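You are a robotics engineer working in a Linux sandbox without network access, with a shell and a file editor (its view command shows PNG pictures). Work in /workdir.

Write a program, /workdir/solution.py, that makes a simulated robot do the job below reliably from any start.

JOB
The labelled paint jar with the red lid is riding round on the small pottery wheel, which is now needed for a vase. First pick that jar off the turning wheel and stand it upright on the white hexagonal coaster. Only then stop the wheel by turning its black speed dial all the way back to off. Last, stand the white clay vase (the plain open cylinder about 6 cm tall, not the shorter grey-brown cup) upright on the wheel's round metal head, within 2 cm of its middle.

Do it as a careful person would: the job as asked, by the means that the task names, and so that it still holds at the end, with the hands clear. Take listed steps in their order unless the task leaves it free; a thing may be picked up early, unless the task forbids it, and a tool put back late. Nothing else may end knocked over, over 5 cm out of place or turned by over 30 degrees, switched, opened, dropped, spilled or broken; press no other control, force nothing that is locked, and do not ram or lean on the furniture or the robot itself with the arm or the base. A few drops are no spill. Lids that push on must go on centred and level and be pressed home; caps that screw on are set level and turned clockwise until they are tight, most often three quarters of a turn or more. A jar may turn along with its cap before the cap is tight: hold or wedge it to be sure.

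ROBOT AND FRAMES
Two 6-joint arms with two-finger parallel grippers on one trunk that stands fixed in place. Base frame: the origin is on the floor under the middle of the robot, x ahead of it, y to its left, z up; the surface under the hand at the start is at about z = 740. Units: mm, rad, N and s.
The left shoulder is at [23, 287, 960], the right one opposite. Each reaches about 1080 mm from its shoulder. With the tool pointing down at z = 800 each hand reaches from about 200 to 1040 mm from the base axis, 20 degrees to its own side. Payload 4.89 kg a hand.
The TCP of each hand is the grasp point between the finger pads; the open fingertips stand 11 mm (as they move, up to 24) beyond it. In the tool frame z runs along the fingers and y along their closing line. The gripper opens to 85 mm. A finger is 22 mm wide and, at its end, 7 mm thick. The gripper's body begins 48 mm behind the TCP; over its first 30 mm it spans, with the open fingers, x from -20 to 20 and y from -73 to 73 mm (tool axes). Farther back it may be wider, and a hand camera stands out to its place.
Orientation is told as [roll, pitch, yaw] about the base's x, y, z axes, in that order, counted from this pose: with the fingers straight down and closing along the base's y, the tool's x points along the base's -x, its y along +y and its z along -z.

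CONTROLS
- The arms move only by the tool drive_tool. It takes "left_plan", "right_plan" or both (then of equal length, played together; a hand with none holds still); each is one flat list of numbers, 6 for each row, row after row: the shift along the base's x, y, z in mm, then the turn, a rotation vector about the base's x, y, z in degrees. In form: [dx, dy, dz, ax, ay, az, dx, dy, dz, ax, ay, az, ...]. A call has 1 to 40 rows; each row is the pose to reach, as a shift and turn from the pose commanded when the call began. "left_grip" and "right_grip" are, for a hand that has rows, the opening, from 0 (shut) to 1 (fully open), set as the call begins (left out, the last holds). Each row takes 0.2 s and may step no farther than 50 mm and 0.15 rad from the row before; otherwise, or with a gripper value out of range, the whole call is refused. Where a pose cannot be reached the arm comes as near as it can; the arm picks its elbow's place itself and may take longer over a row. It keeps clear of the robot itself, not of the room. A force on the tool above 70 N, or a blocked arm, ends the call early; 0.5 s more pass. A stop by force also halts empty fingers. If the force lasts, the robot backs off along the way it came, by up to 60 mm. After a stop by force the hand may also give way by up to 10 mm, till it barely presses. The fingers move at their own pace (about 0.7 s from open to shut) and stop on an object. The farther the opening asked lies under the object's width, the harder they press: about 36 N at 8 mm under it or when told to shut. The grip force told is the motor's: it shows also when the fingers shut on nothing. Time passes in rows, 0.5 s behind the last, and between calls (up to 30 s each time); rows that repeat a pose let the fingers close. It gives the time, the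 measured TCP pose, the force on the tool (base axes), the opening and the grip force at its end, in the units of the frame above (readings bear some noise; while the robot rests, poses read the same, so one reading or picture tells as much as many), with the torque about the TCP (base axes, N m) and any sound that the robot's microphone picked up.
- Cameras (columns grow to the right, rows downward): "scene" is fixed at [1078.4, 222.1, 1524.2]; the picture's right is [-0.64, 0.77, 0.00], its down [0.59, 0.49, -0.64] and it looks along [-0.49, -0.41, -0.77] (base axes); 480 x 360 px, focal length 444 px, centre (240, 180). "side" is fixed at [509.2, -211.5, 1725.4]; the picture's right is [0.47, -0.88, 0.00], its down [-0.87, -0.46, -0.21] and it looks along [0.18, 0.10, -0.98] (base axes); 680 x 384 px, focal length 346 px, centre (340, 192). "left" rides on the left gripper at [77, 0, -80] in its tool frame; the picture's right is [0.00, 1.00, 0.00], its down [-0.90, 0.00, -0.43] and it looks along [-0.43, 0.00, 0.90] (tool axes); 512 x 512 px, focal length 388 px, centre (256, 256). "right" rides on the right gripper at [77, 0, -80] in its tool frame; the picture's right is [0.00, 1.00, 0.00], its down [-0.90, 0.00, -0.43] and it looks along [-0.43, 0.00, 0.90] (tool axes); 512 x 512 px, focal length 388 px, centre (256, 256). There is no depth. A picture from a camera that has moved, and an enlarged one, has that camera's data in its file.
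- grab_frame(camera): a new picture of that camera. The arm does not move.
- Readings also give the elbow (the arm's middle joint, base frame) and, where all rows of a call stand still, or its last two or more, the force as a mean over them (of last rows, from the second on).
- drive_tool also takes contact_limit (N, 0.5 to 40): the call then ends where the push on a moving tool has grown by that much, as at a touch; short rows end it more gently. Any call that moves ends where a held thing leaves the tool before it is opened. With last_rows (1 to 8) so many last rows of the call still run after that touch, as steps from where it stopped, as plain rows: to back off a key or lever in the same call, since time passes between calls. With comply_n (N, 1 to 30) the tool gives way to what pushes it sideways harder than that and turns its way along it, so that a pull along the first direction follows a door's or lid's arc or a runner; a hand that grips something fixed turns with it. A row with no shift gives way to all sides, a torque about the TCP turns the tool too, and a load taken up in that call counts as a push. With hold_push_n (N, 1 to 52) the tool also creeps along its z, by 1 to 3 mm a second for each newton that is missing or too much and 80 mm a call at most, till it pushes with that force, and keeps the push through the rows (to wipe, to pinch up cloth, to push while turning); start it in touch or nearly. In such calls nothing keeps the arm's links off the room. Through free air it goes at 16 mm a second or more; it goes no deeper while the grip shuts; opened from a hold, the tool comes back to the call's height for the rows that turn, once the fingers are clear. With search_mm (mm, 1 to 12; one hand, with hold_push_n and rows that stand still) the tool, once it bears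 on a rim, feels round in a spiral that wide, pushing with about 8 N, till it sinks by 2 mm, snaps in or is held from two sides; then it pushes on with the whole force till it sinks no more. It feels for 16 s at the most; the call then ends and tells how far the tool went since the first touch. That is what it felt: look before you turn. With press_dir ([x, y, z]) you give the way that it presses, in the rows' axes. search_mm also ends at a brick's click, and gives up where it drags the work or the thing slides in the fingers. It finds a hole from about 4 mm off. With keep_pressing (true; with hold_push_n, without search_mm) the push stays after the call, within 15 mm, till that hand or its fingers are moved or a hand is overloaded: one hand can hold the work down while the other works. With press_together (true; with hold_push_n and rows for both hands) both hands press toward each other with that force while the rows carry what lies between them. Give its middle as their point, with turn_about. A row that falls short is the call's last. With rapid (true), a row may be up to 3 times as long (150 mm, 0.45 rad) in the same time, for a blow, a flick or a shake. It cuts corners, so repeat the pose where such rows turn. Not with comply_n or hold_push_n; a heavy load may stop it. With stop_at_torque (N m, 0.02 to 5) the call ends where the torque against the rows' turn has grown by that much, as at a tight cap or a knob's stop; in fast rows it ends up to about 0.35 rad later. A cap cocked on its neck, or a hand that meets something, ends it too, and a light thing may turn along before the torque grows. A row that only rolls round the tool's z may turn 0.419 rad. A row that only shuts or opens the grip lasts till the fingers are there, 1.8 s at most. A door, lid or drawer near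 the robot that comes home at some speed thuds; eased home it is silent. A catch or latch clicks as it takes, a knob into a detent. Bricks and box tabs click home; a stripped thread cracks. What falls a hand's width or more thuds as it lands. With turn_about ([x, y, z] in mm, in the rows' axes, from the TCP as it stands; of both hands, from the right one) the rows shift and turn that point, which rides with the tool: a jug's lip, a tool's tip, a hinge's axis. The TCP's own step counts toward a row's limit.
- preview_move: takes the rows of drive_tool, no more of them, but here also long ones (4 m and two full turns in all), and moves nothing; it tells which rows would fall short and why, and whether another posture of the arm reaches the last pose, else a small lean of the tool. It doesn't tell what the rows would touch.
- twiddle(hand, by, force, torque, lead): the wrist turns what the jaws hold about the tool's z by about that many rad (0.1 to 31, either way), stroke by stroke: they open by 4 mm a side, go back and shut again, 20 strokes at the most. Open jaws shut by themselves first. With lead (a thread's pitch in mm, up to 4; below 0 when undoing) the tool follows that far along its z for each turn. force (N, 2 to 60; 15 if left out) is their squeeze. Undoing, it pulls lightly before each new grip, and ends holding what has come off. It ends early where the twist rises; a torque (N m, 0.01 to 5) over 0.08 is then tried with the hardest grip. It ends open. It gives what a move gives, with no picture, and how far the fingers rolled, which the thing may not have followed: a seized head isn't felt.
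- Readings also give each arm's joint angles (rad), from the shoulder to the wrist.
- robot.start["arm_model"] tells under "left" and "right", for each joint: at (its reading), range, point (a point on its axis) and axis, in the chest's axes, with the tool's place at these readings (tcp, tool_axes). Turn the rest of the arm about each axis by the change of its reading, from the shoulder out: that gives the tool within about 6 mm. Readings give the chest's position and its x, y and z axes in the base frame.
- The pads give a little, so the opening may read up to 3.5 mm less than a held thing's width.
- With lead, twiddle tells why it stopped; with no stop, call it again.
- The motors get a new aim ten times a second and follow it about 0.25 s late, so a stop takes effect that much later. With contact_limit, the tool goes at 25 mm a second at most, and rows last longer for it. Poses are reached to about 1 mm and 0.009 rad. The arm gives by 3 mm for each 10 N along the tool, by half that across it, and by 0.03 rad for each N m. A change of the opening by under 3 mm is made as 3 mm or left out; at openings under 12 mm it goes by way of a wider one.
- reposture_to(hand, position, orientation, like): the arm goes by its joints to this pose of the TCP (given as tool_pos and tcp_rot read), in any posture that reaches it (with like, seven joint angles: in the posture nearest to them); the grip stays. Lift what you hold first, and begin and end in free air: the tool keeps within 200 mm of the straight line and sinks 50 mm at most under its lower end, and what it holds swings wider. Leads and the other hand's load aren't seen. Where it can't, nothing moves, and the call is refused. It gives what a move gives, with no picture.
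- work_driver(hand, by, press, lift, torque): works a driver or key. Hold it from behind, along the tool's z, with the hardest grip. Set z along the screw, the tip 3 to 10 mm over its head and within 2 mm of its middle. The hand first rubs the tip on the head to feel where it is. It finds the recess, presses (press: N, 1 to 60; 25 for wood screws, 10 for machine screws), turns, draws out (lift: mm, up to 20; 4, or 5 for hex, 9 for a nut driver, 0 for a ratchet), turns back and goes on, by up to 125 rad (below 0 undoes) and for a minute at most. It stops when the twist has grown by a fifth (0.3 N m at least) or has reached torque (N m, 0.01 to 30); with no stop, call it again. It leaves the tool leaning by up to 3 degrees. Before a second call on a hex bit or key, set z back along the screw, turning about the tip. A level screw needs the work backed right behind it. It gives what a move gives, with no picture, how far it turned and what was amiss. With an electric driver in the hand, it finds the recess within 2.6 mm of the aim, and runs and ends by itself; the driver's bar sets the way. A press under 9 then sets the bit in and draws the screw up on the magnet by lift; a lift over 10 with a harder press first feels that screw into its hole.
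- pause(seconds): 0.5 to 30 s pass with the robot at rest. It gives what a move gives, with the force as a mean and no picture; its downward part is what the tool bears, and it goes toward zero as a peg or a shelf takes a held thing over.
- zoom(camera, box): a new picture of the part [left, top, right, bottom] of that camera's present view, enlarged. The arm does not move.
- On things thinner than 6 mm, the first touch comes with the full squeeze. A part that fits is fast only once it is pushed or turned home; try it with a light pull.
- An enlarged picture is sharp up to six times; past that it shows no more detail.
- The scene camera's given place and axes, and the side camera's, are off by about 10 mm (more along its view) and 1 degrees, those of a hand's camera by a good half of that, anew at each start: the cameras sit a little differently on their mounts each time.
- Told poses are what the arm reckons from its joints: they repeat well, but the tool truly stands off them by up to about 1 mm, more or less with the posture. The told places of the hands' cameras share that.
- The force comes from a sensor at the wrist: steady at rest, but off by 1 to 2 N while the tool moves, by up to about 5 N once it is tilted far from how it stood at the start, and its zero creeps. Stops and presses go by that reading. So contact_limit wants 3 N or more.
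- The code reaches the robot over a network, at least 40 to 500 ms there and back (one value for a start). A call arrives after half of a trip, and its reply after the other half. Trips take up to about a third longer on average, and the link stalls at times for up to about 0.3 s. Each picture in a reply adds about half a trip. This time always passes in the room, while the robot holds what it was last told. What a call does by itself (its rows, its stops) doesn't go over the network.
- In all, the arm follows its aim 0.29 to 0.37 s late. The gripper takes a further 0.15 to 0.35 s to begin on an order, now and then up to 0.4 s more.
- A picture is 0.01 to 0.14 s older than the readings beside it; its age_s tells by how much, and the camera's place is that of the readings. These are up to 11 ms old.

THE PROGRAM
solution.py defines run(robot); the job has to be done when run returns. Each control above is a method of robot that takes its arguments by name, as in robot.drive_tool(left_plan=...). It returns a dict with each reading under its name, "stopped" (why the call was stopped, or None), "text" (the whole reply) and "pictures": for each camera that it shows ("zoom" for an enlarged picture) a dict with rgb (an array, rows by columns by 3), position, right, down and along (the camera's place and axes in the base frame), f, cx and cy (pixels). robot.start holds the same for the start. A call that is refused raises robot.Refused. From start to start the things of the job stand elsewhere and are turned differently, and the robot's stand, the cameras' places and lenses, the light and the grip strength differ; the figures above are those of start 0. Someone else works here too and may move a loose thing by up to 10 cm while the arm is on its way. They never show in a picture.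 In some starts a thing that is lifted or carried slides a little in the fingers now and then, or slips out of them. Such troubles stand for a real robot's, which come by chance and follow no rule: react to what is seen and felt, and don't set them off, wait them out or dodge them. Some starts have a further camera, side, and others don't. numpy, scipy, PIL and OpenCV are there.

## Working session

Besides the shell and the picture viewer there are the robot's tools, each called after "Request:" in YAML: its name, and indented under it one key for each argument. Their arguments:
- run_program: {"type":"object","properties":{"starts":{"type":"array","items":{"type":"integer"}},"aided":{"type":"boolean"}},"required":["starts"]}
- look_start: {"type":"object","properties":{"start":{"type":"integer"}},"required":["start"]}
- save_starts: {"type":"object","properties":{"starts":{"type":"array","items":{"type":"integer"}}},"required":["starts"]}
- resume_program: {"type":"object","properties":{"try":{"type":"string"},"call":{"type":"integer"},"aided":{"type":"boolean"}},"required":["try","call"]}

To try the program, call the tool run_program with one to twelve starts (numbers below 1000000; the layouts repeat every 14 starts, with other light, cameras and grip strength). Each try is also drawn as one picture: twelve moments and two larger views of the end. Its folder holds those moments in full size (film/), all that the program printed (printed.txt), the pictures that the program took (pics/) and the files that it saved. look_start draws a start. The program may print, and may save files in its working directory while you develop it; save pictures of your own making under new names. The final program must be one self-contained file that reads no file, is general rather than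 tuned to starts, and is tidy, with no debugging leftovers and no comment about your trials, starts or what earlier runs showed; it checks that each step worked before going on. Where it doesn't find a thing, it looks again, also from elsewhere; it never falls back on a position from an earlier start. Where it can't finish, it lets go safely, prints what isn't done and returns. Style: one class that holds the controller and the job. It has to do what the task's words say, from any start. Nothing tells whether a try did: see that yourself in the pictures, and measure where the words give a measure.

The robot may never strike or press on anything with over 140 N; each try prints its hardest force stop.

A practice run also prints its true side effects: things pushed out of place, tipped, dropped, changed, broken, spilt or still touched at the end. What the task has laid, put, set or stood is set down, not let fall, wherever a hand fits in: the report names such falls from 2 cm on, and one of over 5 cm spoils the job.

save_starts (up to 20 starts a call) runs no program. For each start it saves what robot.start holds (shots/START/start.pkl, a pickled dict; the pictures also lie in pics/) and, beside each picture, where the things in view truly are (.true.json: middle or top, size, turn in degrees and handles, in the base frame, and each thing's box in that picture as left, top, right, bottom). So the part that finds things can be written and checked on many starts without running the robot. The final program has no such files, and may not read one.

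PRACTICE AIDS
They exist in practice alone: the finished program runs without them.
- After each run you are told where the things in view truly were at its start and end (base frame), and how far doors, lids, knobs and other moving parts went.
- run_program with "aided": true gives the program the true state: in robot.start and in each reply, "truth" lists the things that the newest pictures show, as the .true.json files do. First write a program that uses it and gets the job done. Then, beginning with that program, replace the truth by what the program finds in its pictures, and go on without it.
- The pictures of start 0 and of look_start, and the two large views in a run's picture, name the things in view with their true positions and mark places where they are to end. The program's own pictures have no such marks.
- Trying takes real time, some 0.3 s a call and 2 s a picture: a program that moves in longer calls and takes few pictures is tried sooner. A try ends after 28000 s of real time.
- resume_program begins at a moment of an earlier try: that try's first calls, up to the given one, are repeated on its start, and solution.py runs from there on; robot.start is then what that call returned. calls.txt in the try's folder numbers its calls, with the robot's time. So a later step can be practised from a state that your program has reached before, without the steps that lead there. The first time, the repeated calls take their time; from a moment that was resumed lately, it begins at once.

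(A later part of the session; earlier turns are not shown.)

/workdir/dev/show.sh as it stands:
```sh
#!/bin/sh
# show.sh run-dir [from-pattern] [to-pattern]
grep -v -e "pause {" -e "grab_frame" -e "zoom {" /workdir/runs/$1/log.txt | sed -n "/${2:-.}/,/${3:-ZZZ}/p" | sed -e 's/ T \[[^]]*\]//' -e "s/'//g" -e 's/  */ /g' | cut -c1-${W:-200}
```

```bash
cd /workdir; dev/show.sh 008_start0 | head -120
```

```text
 mount left [0.8 5.3 0.1] 0.94
 mount right [ 0.7 0.8 -7.1] 0.95
find vase
 search vase z 803 [(1.0, [694.1, -51.5]), (0.69, [738.3, -590.3]), (0.66, [693.0, -556.7])] err [-18.9 32.5]
 search vase z 803 [(0.83, [1084.6, -428.2]), (0.69, [712.2, -86.3]), (0.6, [1013.1, -440.7])] err [ 371.6 -344.2]
 search vase z 803 [(1.0, [709.5, -84.1]), (0.74, [988.4, -114.7]), (0.58, [743.7, -58.5])] err [-3.5 -0.1]
 search vase z 803 [(1.0, [707.2, -84.2]), (0.71, [450.2, 709.7]), (0.68, [659.0, -380.6])] err [-5.8 -0.2]
park left
 #1 t=6.4 l rows=13 {left_grip: 1.0} -> [ 419.9 480.2 1089.6 -0.1 0. ] F [-0.2 0.2 0. ] open 85.3 0.1 
 #2 t=9.8 r rows=12 {right_grip: 1.0} -> [ 707.9 -84.5 1029.9 16.9 -6. ] F [ 0.3 -0.2 0.2] open 85.3 0.0 
 search vase z 803 [(1.0, [712.3, -84.0]), (0.25, [864.1, -165.0])] err [-0.7 -0. ]
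find coaster
 search coaster z 747 [(1.0, [518.6, -161.3]), (0.9, [564.2, -302.8]), (0.81, [1020.8, -446.8])] err [-22.4 31.7]
 search coaster z 747 [(1.0, [540.6, -192.7]), (0.75, [581.4, -338.4]), (0.65, [734.5, -37.2])] err [-0.4 0.3]
 search coaster z 747 [(0.6, [761.6, -164.7]), (0.56, [552.5, 131.9]), (0.53, [1097.9, -53.8])] err [220.6 28.3]
 search coaster z 747 [(0.99, [535.8, -196.0]), (0.8, [579.1, -340.4]), (0.62, [948.6, 752.4])] err [-5.2 -3. ]
 #5 t=20.5 r rows=8 {right_grip: 1.0} -> [ 530.3 -194.4 1029.4 10.9 -6.1] F [ 0.5 -0.4 0.5] open 85.3 0.0 
 search coaster z 747 [(1.0, [540.8, -192.6]), (0.8, [581.1, -338.2])] err [-0.2 0.4]
find wheel
 search jar z 905 [(0.99, [975.7, -110.3]), (0.44, [469.3, -481.5]), (0.38, [621.9, -476.6])] err [-10.3 33.7]
 search jar z 905 [(0.51, [945.7, -167.9]), (0.19, [905.5, -193.3]), (0.19, [548.4, -293.7])] err [-40.3 -23.9]
 search jar z 905 [(0.12, [499.8, 229.3]), (0.12, [461.7, 156.0]), (0.11, [458.7, 222.2])] err [-486.2 373.3]
 search jar z 905 [(0.92, [986.3, -144.9]), (0.39, [950.2, -153.0]), (0.28, [1092.6, -146.9])] err [ 0.3 -0.9]
 #8 t=26.3 r rows=9 {right_grip: 1.0} -> [ 751.8 -152.8 1030.6 10.6 42. ] F [-0.1 -0.8 -2.1] open 85.3 0.0 
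 search wheel z 842 [(0.85, [974.0, -155.6]), (0.56, [853.6, -119.2])] err [-2. -0.6]
read_dial
 #11 t=31.4 r rows=11 {right_grip: 1.0} -> [ 851. -136.9 980. -8.3 7. ] F [ 0.3 -0.2 -0.2] open 85.3 0.0 
 search dial z 792 [(0.98, [902.0, -81.3]), (0.57, [1006.6, -250.1])] err [-0. -0.3]
 search dial z 792 [(0.98, [901.7, -81.4]), (0.98, [901.9, -81.1])] err [-0.3 -0.4]
 pointer to turn 59.3 clarity 1.31
 = read_dial 59.329934539733614
inspect wheel
 #15 t=35.9 r rows=7 {right_grip: 1.0} -> [ 953.6 -159.3 962.2 7.9 15. ] F [-0.2 0.2 -0.7] open 85.3 0.1 
 search wheel z 842 [(0.9, [975.2, -155.6]), (0.46, [1071.3, -144.2])] err [-0.8 -0.6]
transfer jar coaster 7
pick jar right [ 975.2 -155.6 878.4 8. 30. ]
 #18 t=40.8 r rows=7 {right_grip: 1.0} -> [ 935.7 -160.8 948.7 7.8 30. ] F [-0.1 0.1 -0.9] open 85.3 0.0 
 search wheel z 842 [(0.82, [974.9, -155.2]), (0.45, [1025.8, -177.7])] err [-1.1 -0.2]
 #21 t=49.0 r rows=27 {contact_limit: 8} -> [ 975. -155.1 878.2 8.2 30.1] F [ 0.2 -0.6 -1.6] open 85.3 0.0 
 #22 t=50.7 r rows=4 {right_grip: 0.96} -> [ 975. -155.2 878.2 8.2 30.1] F [ 0.3 -0.5 -1.6] open 82.3 0.0 
 TRUTH orbit 12.2
 #23 t=52.4 r rows=4 {right_grip: 0.92} -> [ 975. -155.2 878.2 8.2 30.1] F [ 0.4 -0.6 -1.7] open 78.3 0.0 
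 TRUTH orbit 11.7
 #24 t=54.1 r rows=4 {right_grip: 0.88} -> [ 975. -155.2 878.2 8.2 30.1] F [ 0.1 -0.5 -1.4] open 75.2 0.1 
 TRUTH orbit 9.2
 #25 t=55.9 r rows=4 {right_grip: 0.84} -> [ 975. -155.2 878.2 8.2 30.1] F [ 0.2 -0.5 -1.5] open 72.5 0.1 
 TRUTH orbit 8.9
 #26 t=58.0 r rows=3 {right_grip: 0.0} -> [ 974.9 -155.2 878.4 8.2 30.1] F [ 0.1 -0.4 -1.1] open 52.7 36.3 
 TRUTH orbit 9.1
 #27 t=60.0 r rows=5 {} -> [ 975.1 -155.2 908. 8.2 30.1] F [ 0.2 -0.8 -3.2] open 52.7 35.8 
 TRUTH red paint jar [ 967. -157. 902.] tilt 0 now None
 = pick True
set_down jar [ 540.8 -192.6 810.4] coaster
 #28 t=64.8 r rows=19 {} -> [ 501.5 -200.1 853.5 10.7 30.1] F [ 0.5 -0.6 -1.7] open 52.1 32.5 
 TRUTH red paint jar [ 491. -202. 847.] tilt 1 now None
 search coaster z 747 [(0.7, [582.5, -319.1]), (0.62, [540.3, -192.6])] err [ 41.5 -126.1]
find coaster
 #31 t=69.8 r rows=11 {} -> [ 403.9 -218.3 1030. 10.6 30.1] F [ 0.4 0.2 -2.1] open 52.1 32.1 
 TRUTH red paint jar [ 394. -221. 1023.] tilt 1 now None
 search coaster z 747 [(1.0, [540.0, -192.6]), (0.93, [584.4, -336.6])] err [-1. 0.4]
 #34 t=76.7 r rows=20 {} -> [ 539.8 -192.8 813.6 10.7 30.4] F [-0.3 -0.3 -2.3] open 52.1 32.3 
 TRUTH red paint jar [ 528. -195. 805.] tilt 1 now None
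 #35 t=81.7 r rows=29 {contact_limit: 4} -> [ 540.1 -192.6 786.3 10.7 30. ] F [ 0.5 -0.1 -0.5] open 52.1 32.3 stopped in row 21 (right hand): the force on the tool changed by as much as was asked 
 TRUTH red paint jar [ 528. -195. 777.] tilt 2 now None
let_go
 #36 t=83.4 r rows=2 {right_grip: 0.73} -> [ 540. -192.6 786.3 10.7 30. ] F [ 0.2 -0.3 -0.9] open 61.9 0.0 
 #37 t=85.2 r rows=2 {right_grip: 1.0} -> [ 540. -192.6 786.3 10.7 30. ] F [ 0.6 0.1 -1.1] open 85.3 0.0 
 #38 t=87.9 r rows=9 {} -> [ 500.7 -199.9 855.6 10.7 30. ] F [ 0.2 -0.2 -2.2] open 85.3 0.1 
inspect jar
 #39 t=91.1 r rows=11 {right_grip: 1.0} -> [ 557. -189.2 960.5 10.8 -6.2] F [-0.2 -0.3 0.3] open 85.3 0.0 
 search jar z 810 [(0.99, [527.1, -195.6]), (0.16, [574.1, -229.3])] err [-0.9 -0.6]
 search coaster z 747 [(0.7, [541.1, -191.4]), (0.64, [653.5, -273.8])] err [0.1 1.6]
pick jar right [ 527.1 -195.6 783.4 10.7 30. ]
 #42 t=96.8 r rows=11 {right_grip: 1.0} -> [ 488.3 -202.9 853. 10.7 30. ] F [ 0.2 -0.5 -1.2] open 85.3 0.0 
 search jar z 810 [(0.99, [525.4, -195.5]), (0.34, [487.4, -197.1])] err [-2.6 -0.5]
 #45 t=103.7 r rows=21 {contact_limit: 8} -> [ 525.4 -195.6 783.3 10.8 29.9] F [ 0. -0.1 -1.2] open 85.3 0.1 
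 #46 t=106.7 r rows=3 {right_grip: 0.0} -> [ 525.4 -195.6 783.4 10.8 29.9] F [ 0.3 -0.4 -1.2] open 52.5 35.6 
 #47 t=109.5 r rows=5 {} -> [ 525.4 -195.3 814.3 10.8 30. ] F [ 0.5 -0.2 -2. ] open 50.8 35.1 
 TRUTH red paint jar [ 541. -192. 777.] tilt 1 now None
 = pick True
set_down jar [ 540. -192.6 810.4] coaster
 #48 t=112.4 r rows=10 {} -> [ 500.6 -200.2 852.8 10.7 29.9] F [ 0.1 -0.3 -1.9] open 50.8 34.9 
 TRUTH red paint jar [ 517. -197. 815.] tilt 1 now None
 search coaster z 747 [(0.71, [545.5, -191.1]), (0.68, [656.5, -275.3])] err [4.5 1.9]
find coaster
 #51 t=117.4 r rows=11 {} -> [ 404.7 -218.7 1029.9 10.7 30.1] F [ 0.6 -0.4 -2.4] open 50.8 35.5 
 TRUTH red paint jar [ 421. -216. 993.] tilt 1 now None
 search coaster z 747 [(1.0, [540.4, -192.6]), (0.92, [584.4, -337.0])] err [-0.6 0.4]
 #54 t=124.3 r rows=20 {} -> [ 540. -192.4 814. 10.7 30.1] F [-0.3 -1. 0.4] open 50.8 34.8 
 TRUTH red paint jar [ 556. -189. 777.] tilt 0 now None
 #55 t=125.8 r rows=29 {contact_limit: 4} -> [ 539.9 -192.4 814.1 10.7 30.1] F [ 0.4 -0.6 -0.2] open 50.8 34.6 stopped in row 3 (right hand): the force on the tool changed by as much as was asked 
let_go
 #56 t=127.5 r rows=2 {right_grip: 0.72} -> [ 539.9 -192.4 814. 10.7 30.1] F [ 0. -0.5 -1.4] open 60.5 0.0 
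 #57 t=129.2 r rows=2 {right_grip: 1.0} -> [ 539.9 -192.4 814.1 10.7 30.1] F [-0.4 -0.5 -1.2] open 85.3 0.1 
 #58 t=132.0 r rows=9 {} -> [ 501.4 -199.9 883.8 10.8 30. ] F [ 0.6 0. -1.6] open 85.3 0.1 
inspect jar
 #59 t=134.9 r rows=10 {right_grip: 1.0} -> [ 556.3 -189.6 960.7 10.5 -5.9] F [-0.4 0. 0.2] open 85.3 0.0 
 search jar z 810 [(0.99, [555.0, -189.4]), (0.19, [588.4, -210.2])] err [-1. -0.4]
 search coaster z 747 [(1.0, [540.9, -192.4]), (0.59, [654.8, -274.3])] err [-0.1 0.6]
pick jar right [ 555. -189.4 783.4 10.8 30. ]
 #62 t=140.7 r rows=11 {right_grip: 1.0} -> [ 515.9 -196.6 852.6 10.9 30.1] F [ 0.4 -0.3 -1.2] open 85.3 0.1 
 search jar z 810 [(0.99, [554.4, -189.1]), (0.41, [516.2, -191.9])] err [-1.6 -0.1]
 #65 t=147.5 r rows=21 {contact_limit: 8} -> [ 555. -188.9 783.6 10.9 30.1] F [ 0.8 -0.6 -0.8] open 85.3 0.0 
 #66 t=149.7 r rows=3 {right_grip: 0.0} -> [ 555. -188.9 783.6 10.9 30.1] F [ 0.5 -0.8 -0.8] open 52.1 35.7 
 #67 t=151.6 r rows=5 {} -> [ 554.9 -189. 813.7 10.9 30.1] F [ 0.4 -0.3 -3.1] open 52.1 35.8 
 TRUTH red paint jar [ 556. -189. 807.] tilt 0 now None
 = pick True
set_down jar [ 540.9 -192.4 810.4] coaster
 #68 t=153.8 r rows=11 {} -> [ 510.9 -197.2 909.9 10.9 30.2] F [ 0. -0.2 -0.9] open 0.0 18.2 stopped in row 7 (right hand): the held thing left the tool heard: thud
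 TRUTH red paint jar [ 545. -265. 767.] tilt 90 now None
let_go
 #69 t=155.5 r rows=2 {right_grip: 0.12} -> [ 510.9 -197.2 910. 10.9 30.1] F [ 0.6 -0.3 -1.1] open 10.1 0.1 
 TRUTH red paint jar [ 542. -250. 767.] tilt 90 now None
 #70 t=157.8 r rows=2 {right_grip: 1.0} -> [ 510.9 -197.2 910. 10.9 30.1] F [ 0.4 -0.3 -1.2] open 85.3 0.0 
 #71 t=160.6 r rows=9 {} -> [ 472. -204.7 979.9 10.9 30.2] F [ 0.2 -0.2 -1.2] open 85.3 0.0 
inspect jar
 #72 t=163.4 r rows=9 {right_grip: 1.0} -> [ 527.6 -194. 960.1 10.9 -5.7] F [-0.2 -0.3 0.5] open 84.8 0.1 
 search jar z 803 [(0.58, [504.0, -248.1]), (0.53, [536.1, -248.5])] err [-38. 1.9]
find jar
 #75 t=167.3 r rows=6 {right_grip: 1.0} -> [ 514.3 -197.2 1029.9 10.9 -6.2] F [ 0.5 -0.2 0.1] open 84.8 0.0 
```

View /workdir/runs/008_start0/film.png

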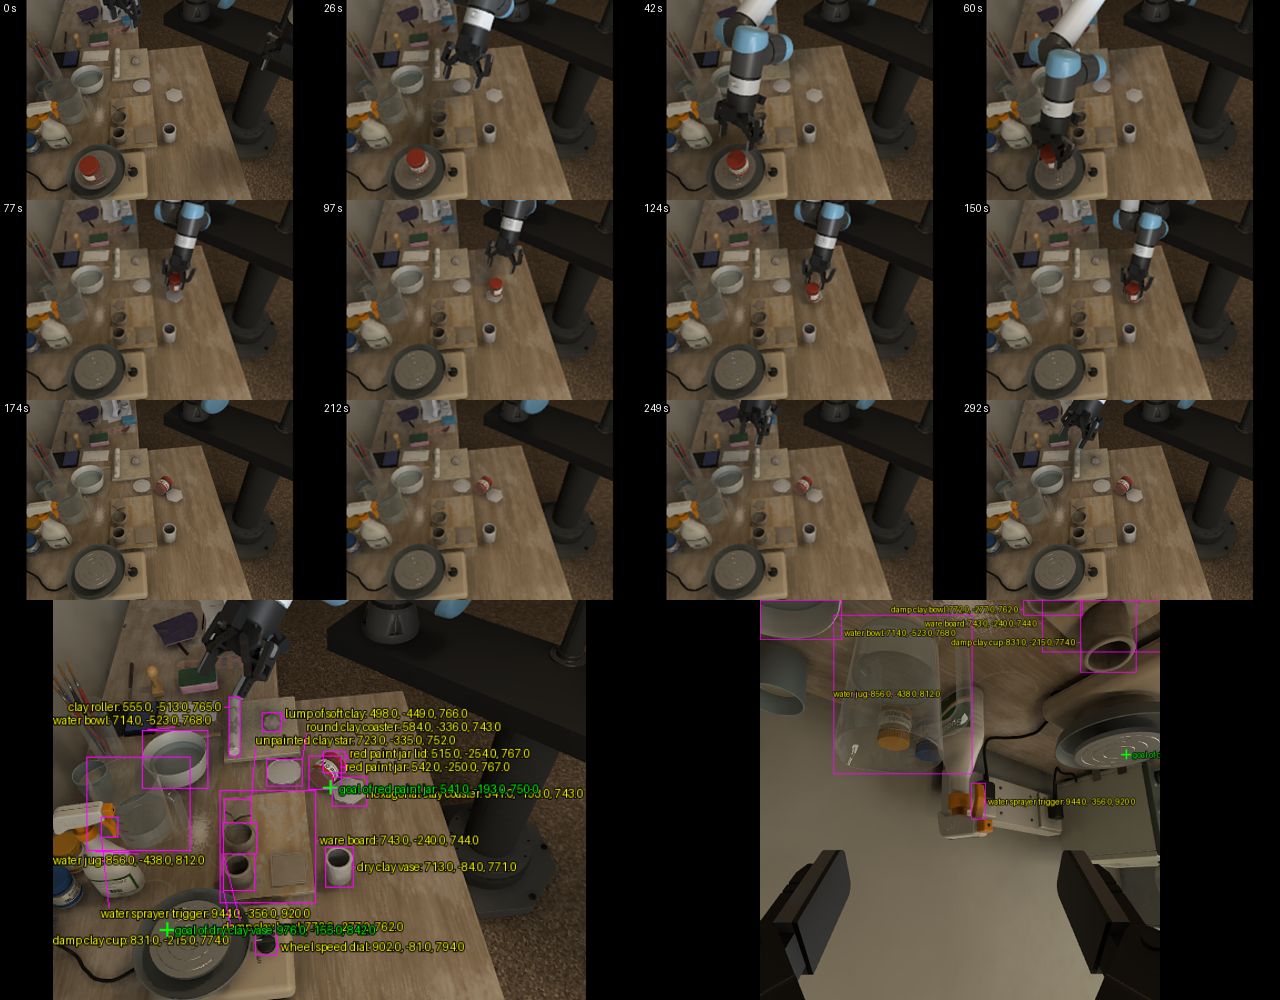

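```bash
cd /workdir; ls runs/008_start0/pics | head -50 | tr '\n' ' '; cat dev/mont.py; cat dev/util.py; cat runs/008_start0/printed.txt | head -30
```

```text
000_left.json 000_left.png 000_right.json 000_right.png 000_scene.json 000_scene.png 000_side.json 000_side.png 005_right.json 005_right.png 009_right.json 009_right.png 013_right.json 013_right.png 017_right.json 017_right.png 018_zoom.json 018_zoom.png 022_right.json 022_right.png 025_right.json 025_right.png 040_right.json 040_right.png 044_right.json 044_right.png 055_right.json 055_right.png 059_right.json 059_right.png 067_right.json 067_right.png 071_right.json 071_right.png 081_right.json 081_right.png 085_right.json 085_right.png 097_right.json 097_right.png 101_right.json 101_right.png 104_scene.json 104_scene.png 106_side.json 106_side.png 109_right.json 109_right.png 113_right.json 113_right.png import sys,cv2,numpy as np
out,cols,sz=sys.argv[1],int(sys.argv[2]),int(sys.argv[3])
ims=[]
for f in sys.argv[4:]:
    im=cv2.imread(f); s=sz/max(im.shape[:2]); im=cv2.resize(im,None,fx=s,fy=s,interpolation=cv2.INTER_AREA if s<1 else cv2.INTER_CUBIC)
    c=np.zeros((sz,sz,3),np.uint8); c[:im.shape[0],:im.shape[1]]=im[:sz,:sz]
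    cv2.putText(c,'/'.join(f.split('/')[-3::2])[-30:],(3,14),0,0.45,(0,255,255),1); ims.append(c)
while len(ims)%cols: ims.append(np.zeros((sz,sz,3),np.uint8))
cv2.imwrite(out,np.vstack([np.hstack(ims[i:i+cols]) for i in range(0,len(ims),cols)]))
import pickle, json, glob, numpy as np, cv2
def load(n):
    s=pickle.load(open(f'/workdir/shots/{n}/start.pkl','rb'))
    T={}
    for f in glob.glob(f'/workdir/shots/{n}/pics/*.true.json'):
        for t in json.load(open(f))['things']:
            T[t['name']]=t
    return s,T
def save(name,rgb):
    cv2.imwrite(name,cv2.cvtColor(np.ascontiguousarray(rgb),cv2.COLOR_RGB2BGR))
import os
ALL=sorted(int(d) for d in os.listdir('/workdir/shots'))
def layout_truth():
    L={}
    for n in ALL:
        for k,v in load(n)[1].items(): L.setdefault(n%14,{})[k]=v
    return L
def truth(n,L={}):
    if not L: L.update(layout_truth())
    s,T=load(n); t={**L[n%14],**T}
    W=np.array(t['top of the wheel head']['top']); D=np.array(t['wheel speed dial']['centre']); f=(D-W)[:2]; f/=np.linalg.norm(f); l=np.array([f[1],-f[0]])
    out=dict(wheel=W,dial=D,coaster=np.array(t['hexagonal clay coaster']['centre']),vase=np.array(t['dry clay vase']['centre']),jar=np.array(t['red paint jar']['centre']),
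      cup=np.r_[W[:2]+60*f-145*l,774],round=np.r_[W[:2]+150*f-405*l,743])
    return s,out
Traceback (most recent call last):
  File "solution.py", line 764, in run
    try: j.run()
         ~~~~~^^
  File "solution.py", line 692, in run
    self.transfer("jar", "coaster", 7)
    ~~~~~~~~~~~~~^^^^^^^^^^^^^^^^^^^^^
  File "solution.py", line 756, in f
    print(name,*[x for x in a if not isinstance(x,dict)]); r=getattr(WheelJob,name)(self,*a,**k)
                                                             ~~~~~~~~~~~~~~~~~~~~~~^^^^^^^^^^^^^
  File "solution.py", line 642, in transfer
    view = self.inspect(name)
  File "solution.py", line 756, in f
    print(name,*[x for x in a if not isinstance(x,dict)]); r=getattr(WheelJob,name)(self,*a,**k)
                                                             ~~~~~~~~~~~~~~~~~~~~~~^^^^^^^^^^^^^
  File "solution.py", line 512, in inspect
    return view if self.spot(view, name, place) else self.find(name)
                                                     ~~~~~~~~~^^^^^^
  File "solution.py", line 756, in f
    print(name,*[x for x in a if not isinstance(x,dict)]); r=getattr(WheelJob,name)(self,*a,**k)
                                                             ~~~~~~~~~~~~~~~~~~~~~~^^^^^^^^^^^^^
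  File "solution.py", line 506, in find
    raise Unfinished(f"the {name} was not found")
<run_path>.Unfinished: the jar was not found
```

```bash
cd /workdir; for s in 1 2 13; do echo == $s; W=170 dev/show.sh 008_start$s "^transfer jar" | grep -v -e "search" | head -75; done | cut -c1-170 | grep -v "TRUTH orbit" | grep -v "let_go" | head -150
```

```text
== 1
transfer jar coaster 7
pick jar right [1010. -50. 878.4 18.7 35. ]
 #18 t=42.4 r rows=6 {right_grip: 1.0} -> [972.6 -62.8 948.2 18.8 35.2] F [-1. -0.7 -0.3] open 85.2 0.1 
 #21 t=49.9 r rows=25 {contact_limit: 8} -> [1009.3 -49.9 877.6 18.8 35.2] F [-0.9 -0.4 -0.9] open 85.2 0.0 
 #22 t=51.5 r rows=4 {right_grip: 0.96} -> [1009.3 -50. 877.7 18.8 35.2] F [-1.2 -0.9 -0.7] open 82.5 0.0 
 #23 t=53.2 r rows=4 {right_grip: 0.92} -> [1009.3 -50. 877.7 18.8 35.2] F [-0.7 -0.5 -0.5] open 78.4 0.0 
 #24 t=54.8 r rows=4 {right_grip: 0.88} -> [1009.3 -50.1 877.7 18.8 35.2] F [-0.4 -0.5 -0.9] open 75.1 0.0 
 #25 t=56.5 r rows=4 {right_grip: 0.84} -> [1009.3 -50. 877.7 18.8 35.2] F [-0.5 -1. -0.8] open 72.4 0.0 
 #26 t=59.1 r rows=3 {right_grip: 0.0} -> [1009.2 -49.9 878. 19. 35.2] F [-0.3 -0.4 -0.5] open 52.9 28.6 
 #27 t=61.0 r rows=5 {} -> [1009.6 -50.2 908.3 18.9 35.2] F [-1.1 -0.8 -2. ] open 52.9 28.8 
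 TRUTH red paint jar [1017. -47. 902.] tilt 0 now None
 = pick True
set_down jar [501. -35.9 810.4] coaster
 #28 t=66.1 r rows=21 {} -> [465.6 -54.6 852.8 27.8 35. ] F [-1. -1.4 -1.4] open 52.9 28.4 
 TRUTH red paint jar [473. -51. 847.] tilt 0 now None
 #31 t=69.9 r rows=6 {} -> [501. -36.3 813.6 27.8 35. ] F [-1.4 -0.9 -1.7] open 52.9 28.5 
 TRUTH red paint jar [508. -32. 807.] tilt 0 now None
 #32 t=75.3 r rows=29 {contact_limit: 4} -> [501.7 -35.7 783.2 27.8 35.3] F [-0.5 -0.5 -0.4] open 52.9 28.7 stopped in row 23 (right hand): the force on the tool changed 
 TRUTH red paint jar [509. -32. 777.] tilt 0 now None
 #33 t=77.0 r rows=2 {right_grip: 0.74} -> [501.7 -35.8 783.2 27.8 35.3] F [-0.6 -0.6 -0.7] open 63.2 0.1 
 #34 t=78.6 r rows=2 {right_grip: 1.0} -> [501.7 -35.7 783.2 27.8 35.3] F [-0.7 -0.8 -0.3] open 85.2 0.0 
 #35 t=81.3 r rows=9 {} -> [465.9 -54.6 852.5 27.8 35.4] F [-0.1 -1.1 -1.1] open 85.2 0.1 
inspect jar
 #36 t=84.5 r rows=12 {right_grip: 1.0} -> [517.4 -27.7 960.2 27.6 -5.9] F [-1.3 0.1 -0.8] open 85.2 0.0 
stop_wheel
read_dial
park right
 #39 t=91.0 r rows=19 {right_grip: 1.0} -> [ 420.1 -479.7 1089.7 0.2 -0.2] F [-0.2 0. -0.5] open 85.2 0.0 
 #40 t=96.5 l rows=23 {left_grip: 1.0} -> [906.8 53.9 979.7 -45.3 13.2] F [-0.2 0.3 1. ] open 85.2 0.1 
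 pointer to turn 58.4 clarity 1.47
 = read_dial 58.39994723094725
turn_dial 58.39994723094725
 #44 t=102.0 l rows=13 {left_grip: 0.28} -> [898.1 62.8 859.5 -44.3 52.4] F [0.4 0.3 2.4] open 24.0 0.1 
 #45 t=105.8 l rows=15 {contact_limit: 6} -> [919. 41.6 818.6 -43.8 52.6] F [0.5 0.6 2.4] open 24.0 0.0 
 #46 t=107.9 l rows=3 {left_grip: 0.0} -> [919.5 42.7 818.8 -43.7 52.5] F [1.9 3. 2.3] open 8.0 29.2 
 TRUTH wheel speed dial [937. 25. 794.] tilt None now 58.5
 #47 t=112.9 l rows=21 {stop_at_torque: 0.3} -> [913.9 18.7 818.5 16.2 52.4] F [0.3 7.5 0.8] open 8.0 28.9 heard: click
 TRUTH wheel speed dial [937. 25. 794.] tilt None now -0.0
 #48 t=114.8 l rows=2 {left_grip: 0.18} -> [913.9 18.8 818.5 16.2 52.4] F [1.4 1. 0.9] open 14.8 0.1 
 #49 t=117.1 l rows=7 {} -> [879.7 6.3 854. 16.4 52.5] F [0.8 1.1 0.6] open 14.8 0.1 
read_dial
 #50 t=121.4 l rows=17 {left_grip: 1.0} -> [907.2 54.3 979.7 -45.8 13. ] F [-0.2 0. 0.3] open 85.2 0.0 
 pointer to turn -0.8 clarity 1.39
 = read_dial -0.7919834616110961
transfer vase wheel 8
pick vase left [964.5 304.8 781. 1.2 50. ]
 #54 t=128.8 l rows=15 {left_grip: 1.0} -> [924.8 304.2 851.4 1.2 50. ] F [0.6 0.5 1.3] open 85.2 0.0 
 #57 t=135.7 l rows=22 {contact_limit: 8} -> [967.5 309.3 780.8 1.2 50. ] F [0.5 1. 2. ] open 85.2 0.1 
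 #58 t=138.5 l rows=3 {left_grip: 0.0} -> [967.5 309.2 781. 1.2 50. ] F [0.6 0.8 2. ] open 46.1 28.5 
 #59 t=140.3 l rows=5 {} -> [967.6 309.4 810.4 1.2 50. ] F [1.2 0.5 0.5] open 46.1 28.2 
 TRUTH dry clay vase [971. 308. 801.] tilt 0 now None
 = pick True
set_down vase [1009.8 -50.4 905. ] wheel
 #60 t=144.6 l rows=16 {} -> [974.6 -30.9 953.1 -29.1 49.9] F [0.4 0.5 1.2] open 46.1 28.6 
 TRUTH dry clay vase [977. -34. 943.] tilt 0 now None
 #63 t=148.3 l rows=6 {} -> [1012.6 -49.1 913.1 -29.1 50.1] F [0. 1. 1.6] open 46.1 28.2 
 TRUTH dry clay vase [1015. -52. 903.] tilt 0 now None
 #64 t=153.7 l rows=29 {contact_limit: 4} -> [1012.8 -49.4 883.4 -29.1 50. ] F [1.1 0.7 3. ] open 46.1 28.6 stopped in row 23 (left hand): the force on the tool changed b
 TRUTH dry clay vase [1015. -52. 873.] tilt 0 now None
 #65 t=155.3 l rows=2 {left_grip: 0.66} -> [1012.7 -49.4 883.4 -29.1 50. ] F [0.6 0.6 2.1] open 56.4 0.0 
 #66 t=157.2 l rows=2 {left_grip: 1.0} -> [1012.7 -49.4 883.4 -29.1 50. ] F [0.6 0.6 2. ] open 85.2 0.0 
 #67 t=159.8 l rows=9 {} -> [978.3 -30.2 952.9 -29.1 50. ] F [0.4 0.9 1.8] open 85.2 0.1 
inspect vase
 #68 t=162.3 l rows=8 {left_grip: 1.0} -> [ 945.1 -26.9 1025.3 -19. 33.2] F [0.4 0.7 1.2] open 85.2 0.0 
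park left
 #71 t=169.7 l rows=24 {left_grip: 1.0} -> [ 420. 480.3 1089.6 0. -0.1] F [-0.2 0. 0.4] open 85.2 0.2 
== 2
transfer jar coaster 7
pick jar left [701. 579.6 878.4 25.7 30. ]
 #18 t=38.2 l rows=9 {left_grip: 1.0} -> [664.3 562. 948.8 25.8 30. ] F [0.6 0. 1. ] open 85.0 0.1 
 #21 t=45.8 l rows=26 {contact_limit: 8} -> [700.5 580. 877.9 25.8 30.1] F [-0.1 0. 0.4] open 85.0 0.1 
 #22 t=47.4 l rows=4 {left_grip: 0.96} -> [700.5 580. 877.9 25.8 30.1] F [ 0. -0.1 0.1] open 82.3 0.0 
 #23 t=49.0 l rows=4 {left_grip: 0.92} -> [700.5 580. 877.9 25.8 30.1] F [0.1 0.2 0.3] open 78.4 0.1 
 #24 t=50.6 l rows=4 {left_grip: 0.88} -> [700.5 580. 877.9 25.8 30.1] F [0.1 0. 0.2] open 75.3 0.2 
 #25 t=52.3 l rows=4 {left_grip: 0.84} -> [700.5 580. 877.9 25.8 30.1] F [-0.1 0.2 0.6] open 72.5 0.0 
 #26 t=55.0 l rows=3 {left_grip: 0.0} -> [700.6 580.1 878. 25.8 30.1] F [0.1 0.2 0.4] open 53.4 20.8 
 #27 t=56.9 l rows=5 {} -> [700.3 580.3 908. 25.8 29.9] F [ 0.6 0.4 -0.8] open 53.4 20.9 
 TRUTH red paint jar [706. 583. 902.] tilt 1 now None
 = pick True
set_down jar [324.8 311.5 810.4] coaster
 #28 t=61.8 l rows=20 {} -> [305.6 276.4 853.6 60.4 30.1] F [ 0.5 0. -0.3] open 53.4 20.3 
 TRUTH red paint jar [309. 282. 848.] tilt 0 now None
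 #31 t=65.3 l rows=6 {} -> [324. 310.6 813.2 60.5 29.8] F [ 0.3 -0.3 -0.1] open 53.4 20.5 
 TRUTH red paint jar [327. 316. 807.] tilt 0 now None
 #32 t=70.6 l rows=29 {contact_limit: 4} -> [324.7 310.9 783. 60.5 29.8] F [ 1. -0.1 1.3] open 53.4 20.3 stopped in row 23 (left hand): the force on the tool changed by a
 TRUTH red paint jar [328. 316. 777.] tilt 0 now None
 #33 t=72.2 l rows=2 {left_grip: 0.75} -> [324.8 310.9 783. 60.5 29.8] F [ 0.8 -0.1 0.7] open 63.2 0.0 
 #34 t=73.9 l rows=2 {left_grip: 1.0} -> [324.8 310.9 783. 60.5 29.8] F [ 0.5 -0.3 0.8] open 85.0 0.1 
 #35 t=76.5 l rows=9 {} -> [304.6 276.1 852.5 60.5 29.8] F [ 0.8 0.7 -0.2] open 85.0 0.2 
inspect jar
 #36 t=80.4 l rows=15 {left_grip: 1.0} -> [342.3 312.7 960.4 5.4 -5.8] F [-0.5 -0.8 -0.3] open 85.0 0.1 
stop_wheel
read_dial
 #39 t=85.4 l rows=13 {left_grip: 1.0} -> [575.1 580.5 979.7 0.4 6.9] F [-0.5 -0.6 0. ] open 85.0 0.1 
 pointer to turn 60.9 clarity 1.43
 = read_dial 60.91361814333223
turn_dial 60.91361814333223
 #43 t=90.3 l rows=12 {left_grip: 0.28} -> [542.7 579.3 860.2 -0.5 47.5] F [0.2 0.7 1. ] open 24.6 0.0 
 #44 t=94.1 l rows=15 {contact_limit: 6} -> [572.7 579.7 820.3 -0.5 47.5] F [-0.2 0.5 0.8] open 24.6 0.1 
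 #45 t=96.0 l rows=3 {left_grip: 0.0} -> [572.7 579.9 820.2 -0.5 47.5] F [0. 1.1 0.7] open 8.2 21.1 
 #46 t=101.0 l rows=21 {stop_at_torque: 0.3} -> [584.5 559.8 820.2 62.8 47.8] F [-1.6 2.3 0.6] open 8.6 21.4 heard: click
 TRUTH wheel speed dial [595. 580. 794.] tilt None now -0.0
 #47 t=102.7 l rows=2 {left_grip: 0.18} -> [585. 559.2 820.3 62.7 47.7] F [0.6 0.3 0.3] open 15.2 0.0 
 #48 t=104.9 l rows=7 {} -> [568.9 528.2 854.9 62.7 47.7] F [ 0.9 0.5 -0.2] open 15.2 0.1 
read_dial
 #49 t=109.2 l rows=17 {left_grip: 1.0} -> [576. 579.4 980.1 0.2 6.7] F [-0.5 -0.5 0. ] open 85.0 0.0 
 pointer to turn 1.4 clarity 1.38
 = read_dial 1.382664781748474
transfer vase wheel 8
pick vase left [488.9 607.8 781. 30.2 0. ]
 #53 t=115.6 l rows=12 {left_grip: 1.0} -> [454. 587.5 850.9 30. 0.2] F [ 0. -0.1 0.3] open 85.0 0.0 
 TRUTH dry clay vase [477. 667. 771.] tilt 0 now None
 TRUTH dry clay vase [472. 687. 771.] tilt 0 now None
 = pick False
inspect vase
 #56 t=119.5 l rows=8 {left_grip: 1.0} -> [501.5 618.1 959.9 40.6 -6.3] F [-0.6 -0.4 -0.2] open 85.0 0.0 
pick vase left [472.6 687.3 781. 48.7 0. ]
 #59 t=124.9 l rows=8 {left_grip: 1.0} -> [446.1 657.5 850.7 48.7 -0. ] F [-0.4 0. 0.4] open 85.0 0.1 
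 #62 t=131.4 l rows=21 {contact_limit: 8} -> [472.7 687. 781.4 48.7 -0. ] F [-0.3 -0.2 0. ] open 85.0 0.0 
 #63 t=133.7 l rows=3 {left_grip: 0.0} -> [472.7 687.1 781.5 48.7 -0. ] F [-0.3 -0.3 0.2] open 46.0 19.9 
 #64 t=135.5 l rows=5 {} -> [472.3 686.3 811.2 48.7 -0. ] F [-0.1 0.1 -1.3] open 46.0 20.4 
 TRUTH dry clay vase [472. 687. 801.] tilt 0 now None
 = pick True
set_down vase [699.5 580.3 905. ] wheel
 #65 t=139.0 l rows=13 {} -> [663.9 563.1 952.7 25.8 0.1] F [-0.4 0.3 -0.8] open 46.0 20.1 
 TRUTH dry clay vase [664. 563. 943.] tilt 0 now None
 #68 t=142.5 l rows=6 {} -> [699.9 579.2 913.3 25.8 -0.1] F [-0.5 -0.4 -0.4] open 46.0 20.0 
 TRUTH dry clay vase [700. 580. 903.] tilt 1 now None
 #69 t=147.5 l rows=29 {contact_limit: 4} -> [699.9 579.9 883.7 25.8 -0. ] F [ 0.4 -0.4 0.5] open 46.0 20.2 stopped in row 22 (left hand): the force on the tool changed b
 TRUTH dry clay vase [700. 580. 873.] tilt 0 now None
 #70 t=149.1 l rows=2 {left_grip: 0.66} -> [699.9 579.9 883.8 25.8 0.1] F [ 0.1 -0.4 0.4] open 56.2 0.1 
 #71 t=151.0 l rows=2 {left_grip: 1.0} -> [699.8 579.9 883.7 25.8 0.1] F [ 0.3 -0.3 0.3] open 84.6 0.1 
 #72 t=153.6 l rows=9 {} -> [663.9 562.7 953.6 25.8 0.1] F [ 0.3 -0.1 -0.4] open 84.6 0.0 
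inspect vase
 #73 t=156.0 l rows=7 {left_grip: 1.0} -> [ 720.8 590.4 1024.8 25.8 -5.9] F [-0.4 -0.2 -0.3] open 84.6 0.0 
park left
== 13
transfer jar coaster 7
pick jar right [1047.7 -86. 878.4 16.3 45. ]
park left
 #18 t=40.7 l rows=26 {left_grip: 1.0} -> [ 419.4 479.7 1089.8 0.1 0.1] F [ 0.2 0.4 -0.5] open 85.0 0.1 
 #19 t=46.4 r rows=25 {right_grip: 1.0} -> [1009.2 -97.2 948.4 16.4 45.1] F [-0.1 -0.2 1. ] open 85.0 0.1 
 #22 t=53.9 r rows=26 {contact_limit: 8} -> [1046.3 -86.1 878.4 16.4 45. ] F [-0.4 -0.2 0.5] open 85.0 0.0 
 #23 t=55.5 r rows=4 {right_grip: 0.96} -> [1046.3 -86.1 878.7 16.4 45.1] F [-0.3 -0.3 0.8] open 82.2 0.1 
 #24 t=57.0 r rows=4 {right_grip: 0.92} -> [1046.4 -86.2 878.5 16.4 45. ] F [-0.3 -0.2 0.6] open 78.0 0.1 
 #25 t=58.6 r rows=4 {right_grip: 0.88} -> [1046.3 -86.2 878.5 16.4 45. ] F [-0.3 -0.2 0.8] open 75.2 0.2 
 #26 t=60.1 r rows=4 {right_grip: 0.84} -> [1046.4 -86.2 878.5 16.4 45. ] F [-0.4 -0.2 0.6] open 72.1 0.2 
 #27 t=62.0 r rows=3 {right_grip: 0.0} -> [1046.4 -86.2 878.8 16.4 45.1] F [-0.3 -0.5 0.8] open 53.2 43.6 
 #28 t=64.4 r rows=5 {} -> [1046.9 -85.9 907.7 16.3 45.1] F [-0.6 -0.6 -0.5] open 50.0 42.5 
```

```bash
cd /workdir; python dev/mont.py /tmp/m.png 3 430 runs/008_start0/pics/{040,044,067,071,097,101}_right.png; W=170 dev/show.sh 008_start13 "^ *#27 " | grep -v -e "search" -e let_go | head -60 | cut -c1-150
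```

```text
 #27 t=62.0 r rows=3 {right_grip: 0.0} -> [1046.4 -86.2 878.8 16.4 45.1] F [-0.3 -0.5 0.8] open 53.2 43.6 
 TRUTH orbit 4.5
 #28 t=64.4 r rows=5 {} -> [1046.9 -85.9 907.7 16.3 45.1] F [-0.6 -0.6 -0.5] open 50.0 42.5 
 TRUTH red paint jar [1040. -88. 878.] tilt 1 now None
 = pick True
set_down jar [796.4 164.1 810.4] coaster
 #29 t=68.6 r rows=17 {} -> [761.9 143.9 854.2 30.2 44.9] F [-0.2 -0.4 0.1] open 50.0 43.0 
 TRUTH red paint jar [756. 140. 825.] tilt 1 now None
find coaster
 #32 t=73.7 r rows=14 {} -> [ 566.2 30.4 1030. 30.1 44.9] F [ 0. -0.1 -0.4] open 50.0 42.6 
 TRUTH red paint jar [ 560. 26. 1000.] tilt 1 now None
 #35 t=81.2 r rows=25 {} -> [799.1 164.4 813.3 30.2 45.1] F [-0.3 -0.2 -0.3] open 50.0 42.0 
 TRUTH red paint jar [793. 160. 784.] tilt 1 now None
 #36 t=83.6 r rows=29 {contact_limit: 4} -> [799.6 164.7 806.9 30.2 45.1] F [-0.1 -0.2 1.2] open 50.0 42.7 stopped in row 9 (right hand): the force on
 TRUTH red paint jar [793. 160. 777.] tilt 1 now None
 #37 t=85.1 r rows=2 {right_grip: 0.71} -> [799.6 164.7 806.9 30.3 45.1] F [-0.2 -0.1 0.6] open 60.9 0.1 
 #38 t=86.7 r rows=2 {right_grip: 1.0} -> [799.6 164.7 806.9 30.3 45.1] F [-0.3 -0.3 0.8] open 85.0 0.1 
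 #39 t=89.2 r rows=9 {} -> [764.2 144.4 876.9 30.2 45.2] F [ 0. -0.5 0.5] open 85.0 0.2 
inspect jar
park right
 #40 t=95.4 r rows=27 {right_grip: 1.0} -> [ 420.5 -480. 1090.5 0. 0.1] F [ 0.4 0. -0.3] open 85.0 0.1 
 #41 t=100.2 l rows=20 {left_grip: 1.0} -> [817.1 162.7 959.8 -9. -6. ] F [0.2 0.2 0.2] open 85.0 0.0 
pick jar left [793.3 159.1 783.4 -9.7 30. ]
 #44 t=105.5 l rows=11 {left_grip: 1.0} -> [753.7 165.6 852.8 -9.8 29.9] F [ 0.4 -0.2 0. ] open 85.0 0.0 
 #47 t=112.0 l rows=21 {contact_limit: 8} -> [793.4 159.3 784. -9.8 29.9] F [0.4 0.2 0. ] open 85.0 0.0 
 #48 t=114.5 l rows=3 {left_grip: 0.0} -> [793.3 159.3 784.2 -9.9 30.3] F [ 0.5 -0.1 0.7] open 53.5 43.2 
 #49 t=116.2 l rows=5 {} -> [793.1 159.2 813.7 -9.8 30.3] F [ 0.6 -0.4 -0.8] open 53.5 43.2 
 TRUTH red paint jar [794. 159. 807.] tilt 0 now None
 = pick True
set_down jar [799.2 164.7 810.4] coaster
 #50 t=119.0 l rows=10 {} -> [760.5 171.3 853.3 -9.2 30.2] F [ 0.6 -0.2 -1. ] open 53.5 43.3 
 TRUTH red paint jar [761. 171. 846.] tilt 0 now None
 #53 t=122.5 l rows=6 {} -> [795.9 163.8 813. -9.2 30.2] F [ 0.2 -0.1 -1.2] open 53.5 43.8 
 TRUTH red paint jar [796. 164. 806.] tilt 0 now None
 #54 t=127.7 l rows=29 {contact_limit: 4} -> [796.6 163.8 784.1 -9.1 30.2] F [ 0.3 -0.2 0.5] open 53.5 43.1 stopped in row 22 (left hand): the force o
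 TRUTH red paint jar [797. 164. 777.] tilt 1 now None
 #55 t=129.3 l rows=2 {left_grip: 0.75} -> [796.6 163.8 784.1 -9.1 30.2] F [ 0.3 -0.1 0.1] open 64.0 0.0 
 #56 t=131.0 l rows=2 {left_grip: 1.0} -> [796.6 163.8 784.1 -9.1 30.2] F [ 0.6 -0.1 0.3] open 84.7 0.0 
 #57 t=133.6 l rows=9 {} -> [757.3 170.1 854.3 -9.2 30.2] F [ 0.8 -0.1 -0.3] open 84.7 0.0 
inspect jar
 #58 t=136.5 l rows=11 {left_grip: 1.0} -> [813.6 161.5 959.7 -9.1 -5.8] F [0.1 0.6 0. ] open 84.7 0.0 
stop_wheel
read_dial
 #61 t=140.9 l rows=10 {left_grip: 1.0} -> [927.4 37.5 979.7 -45.7 18.9] F [0.5 0. 0. ] open 84.7 0.1 
 pointer to turn 59.7 clarity 1.48
 = read_dial 59.69559542744156
turn_dial 59.69559542744156
 #65 t=145.9 l rows=12 {left_grip: 0.28} -> [935. 26.2 858.9 -45.2 52.1] F [ 0.8 -0.6 0.5] open 24.1 0.1 
 #66 t=149.7 l rows=15 {contact_limit: 6} -> [955.3 5.4 819.7 -45.2 52.7] F [ 0.9 -0.1 0.3] open 24.1 0.0 
 #67 t=151.6 l rows=3 {left_grip: 0.0} -> [955.4 6.1 819.7 -45.1 52.7] F [2.3 1.6 0.7] open 8.0 43.1 
 #68 t=156.6 l rows=21 {stop_at_torque: 0.3} -> [949.4 -17.7 819.7 17. 52.7] F [-2.7 7.5 1.8] open 8.0 43.5 heard: click
 TRUTH wheel speed dial [972. -11. 794.] tilt None now -0.0
 #69 t=158.5 l rows=2 {left_grip: 0.18} -> [949.4 -17.7 819.7 17.3 52.7] F [-0.2 0.4 -0.1] open 14.7 0.1 
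 #70 t=160.7 l rows=7 {} -> [916. -30.1 854.1 17.4 52.6] F [ 0.2 0.2 -0.4] open 14.7 0.0 
read_dial
 #71 t=164.9 l rows=17 {left_grip: 1.0} -> [925.8 36.4 979.8 -45.2 18.9] F [ 0.4 -0.1 -0.1] open 85.0 0.0 
 pointer to turn -0.1 clarity 1.41
 = read_dial -0.07774818295064279
transfer vase wheel 8
free_spot vase [970. 272.2 803. ] [1046.1 -85.5 905. ]
```

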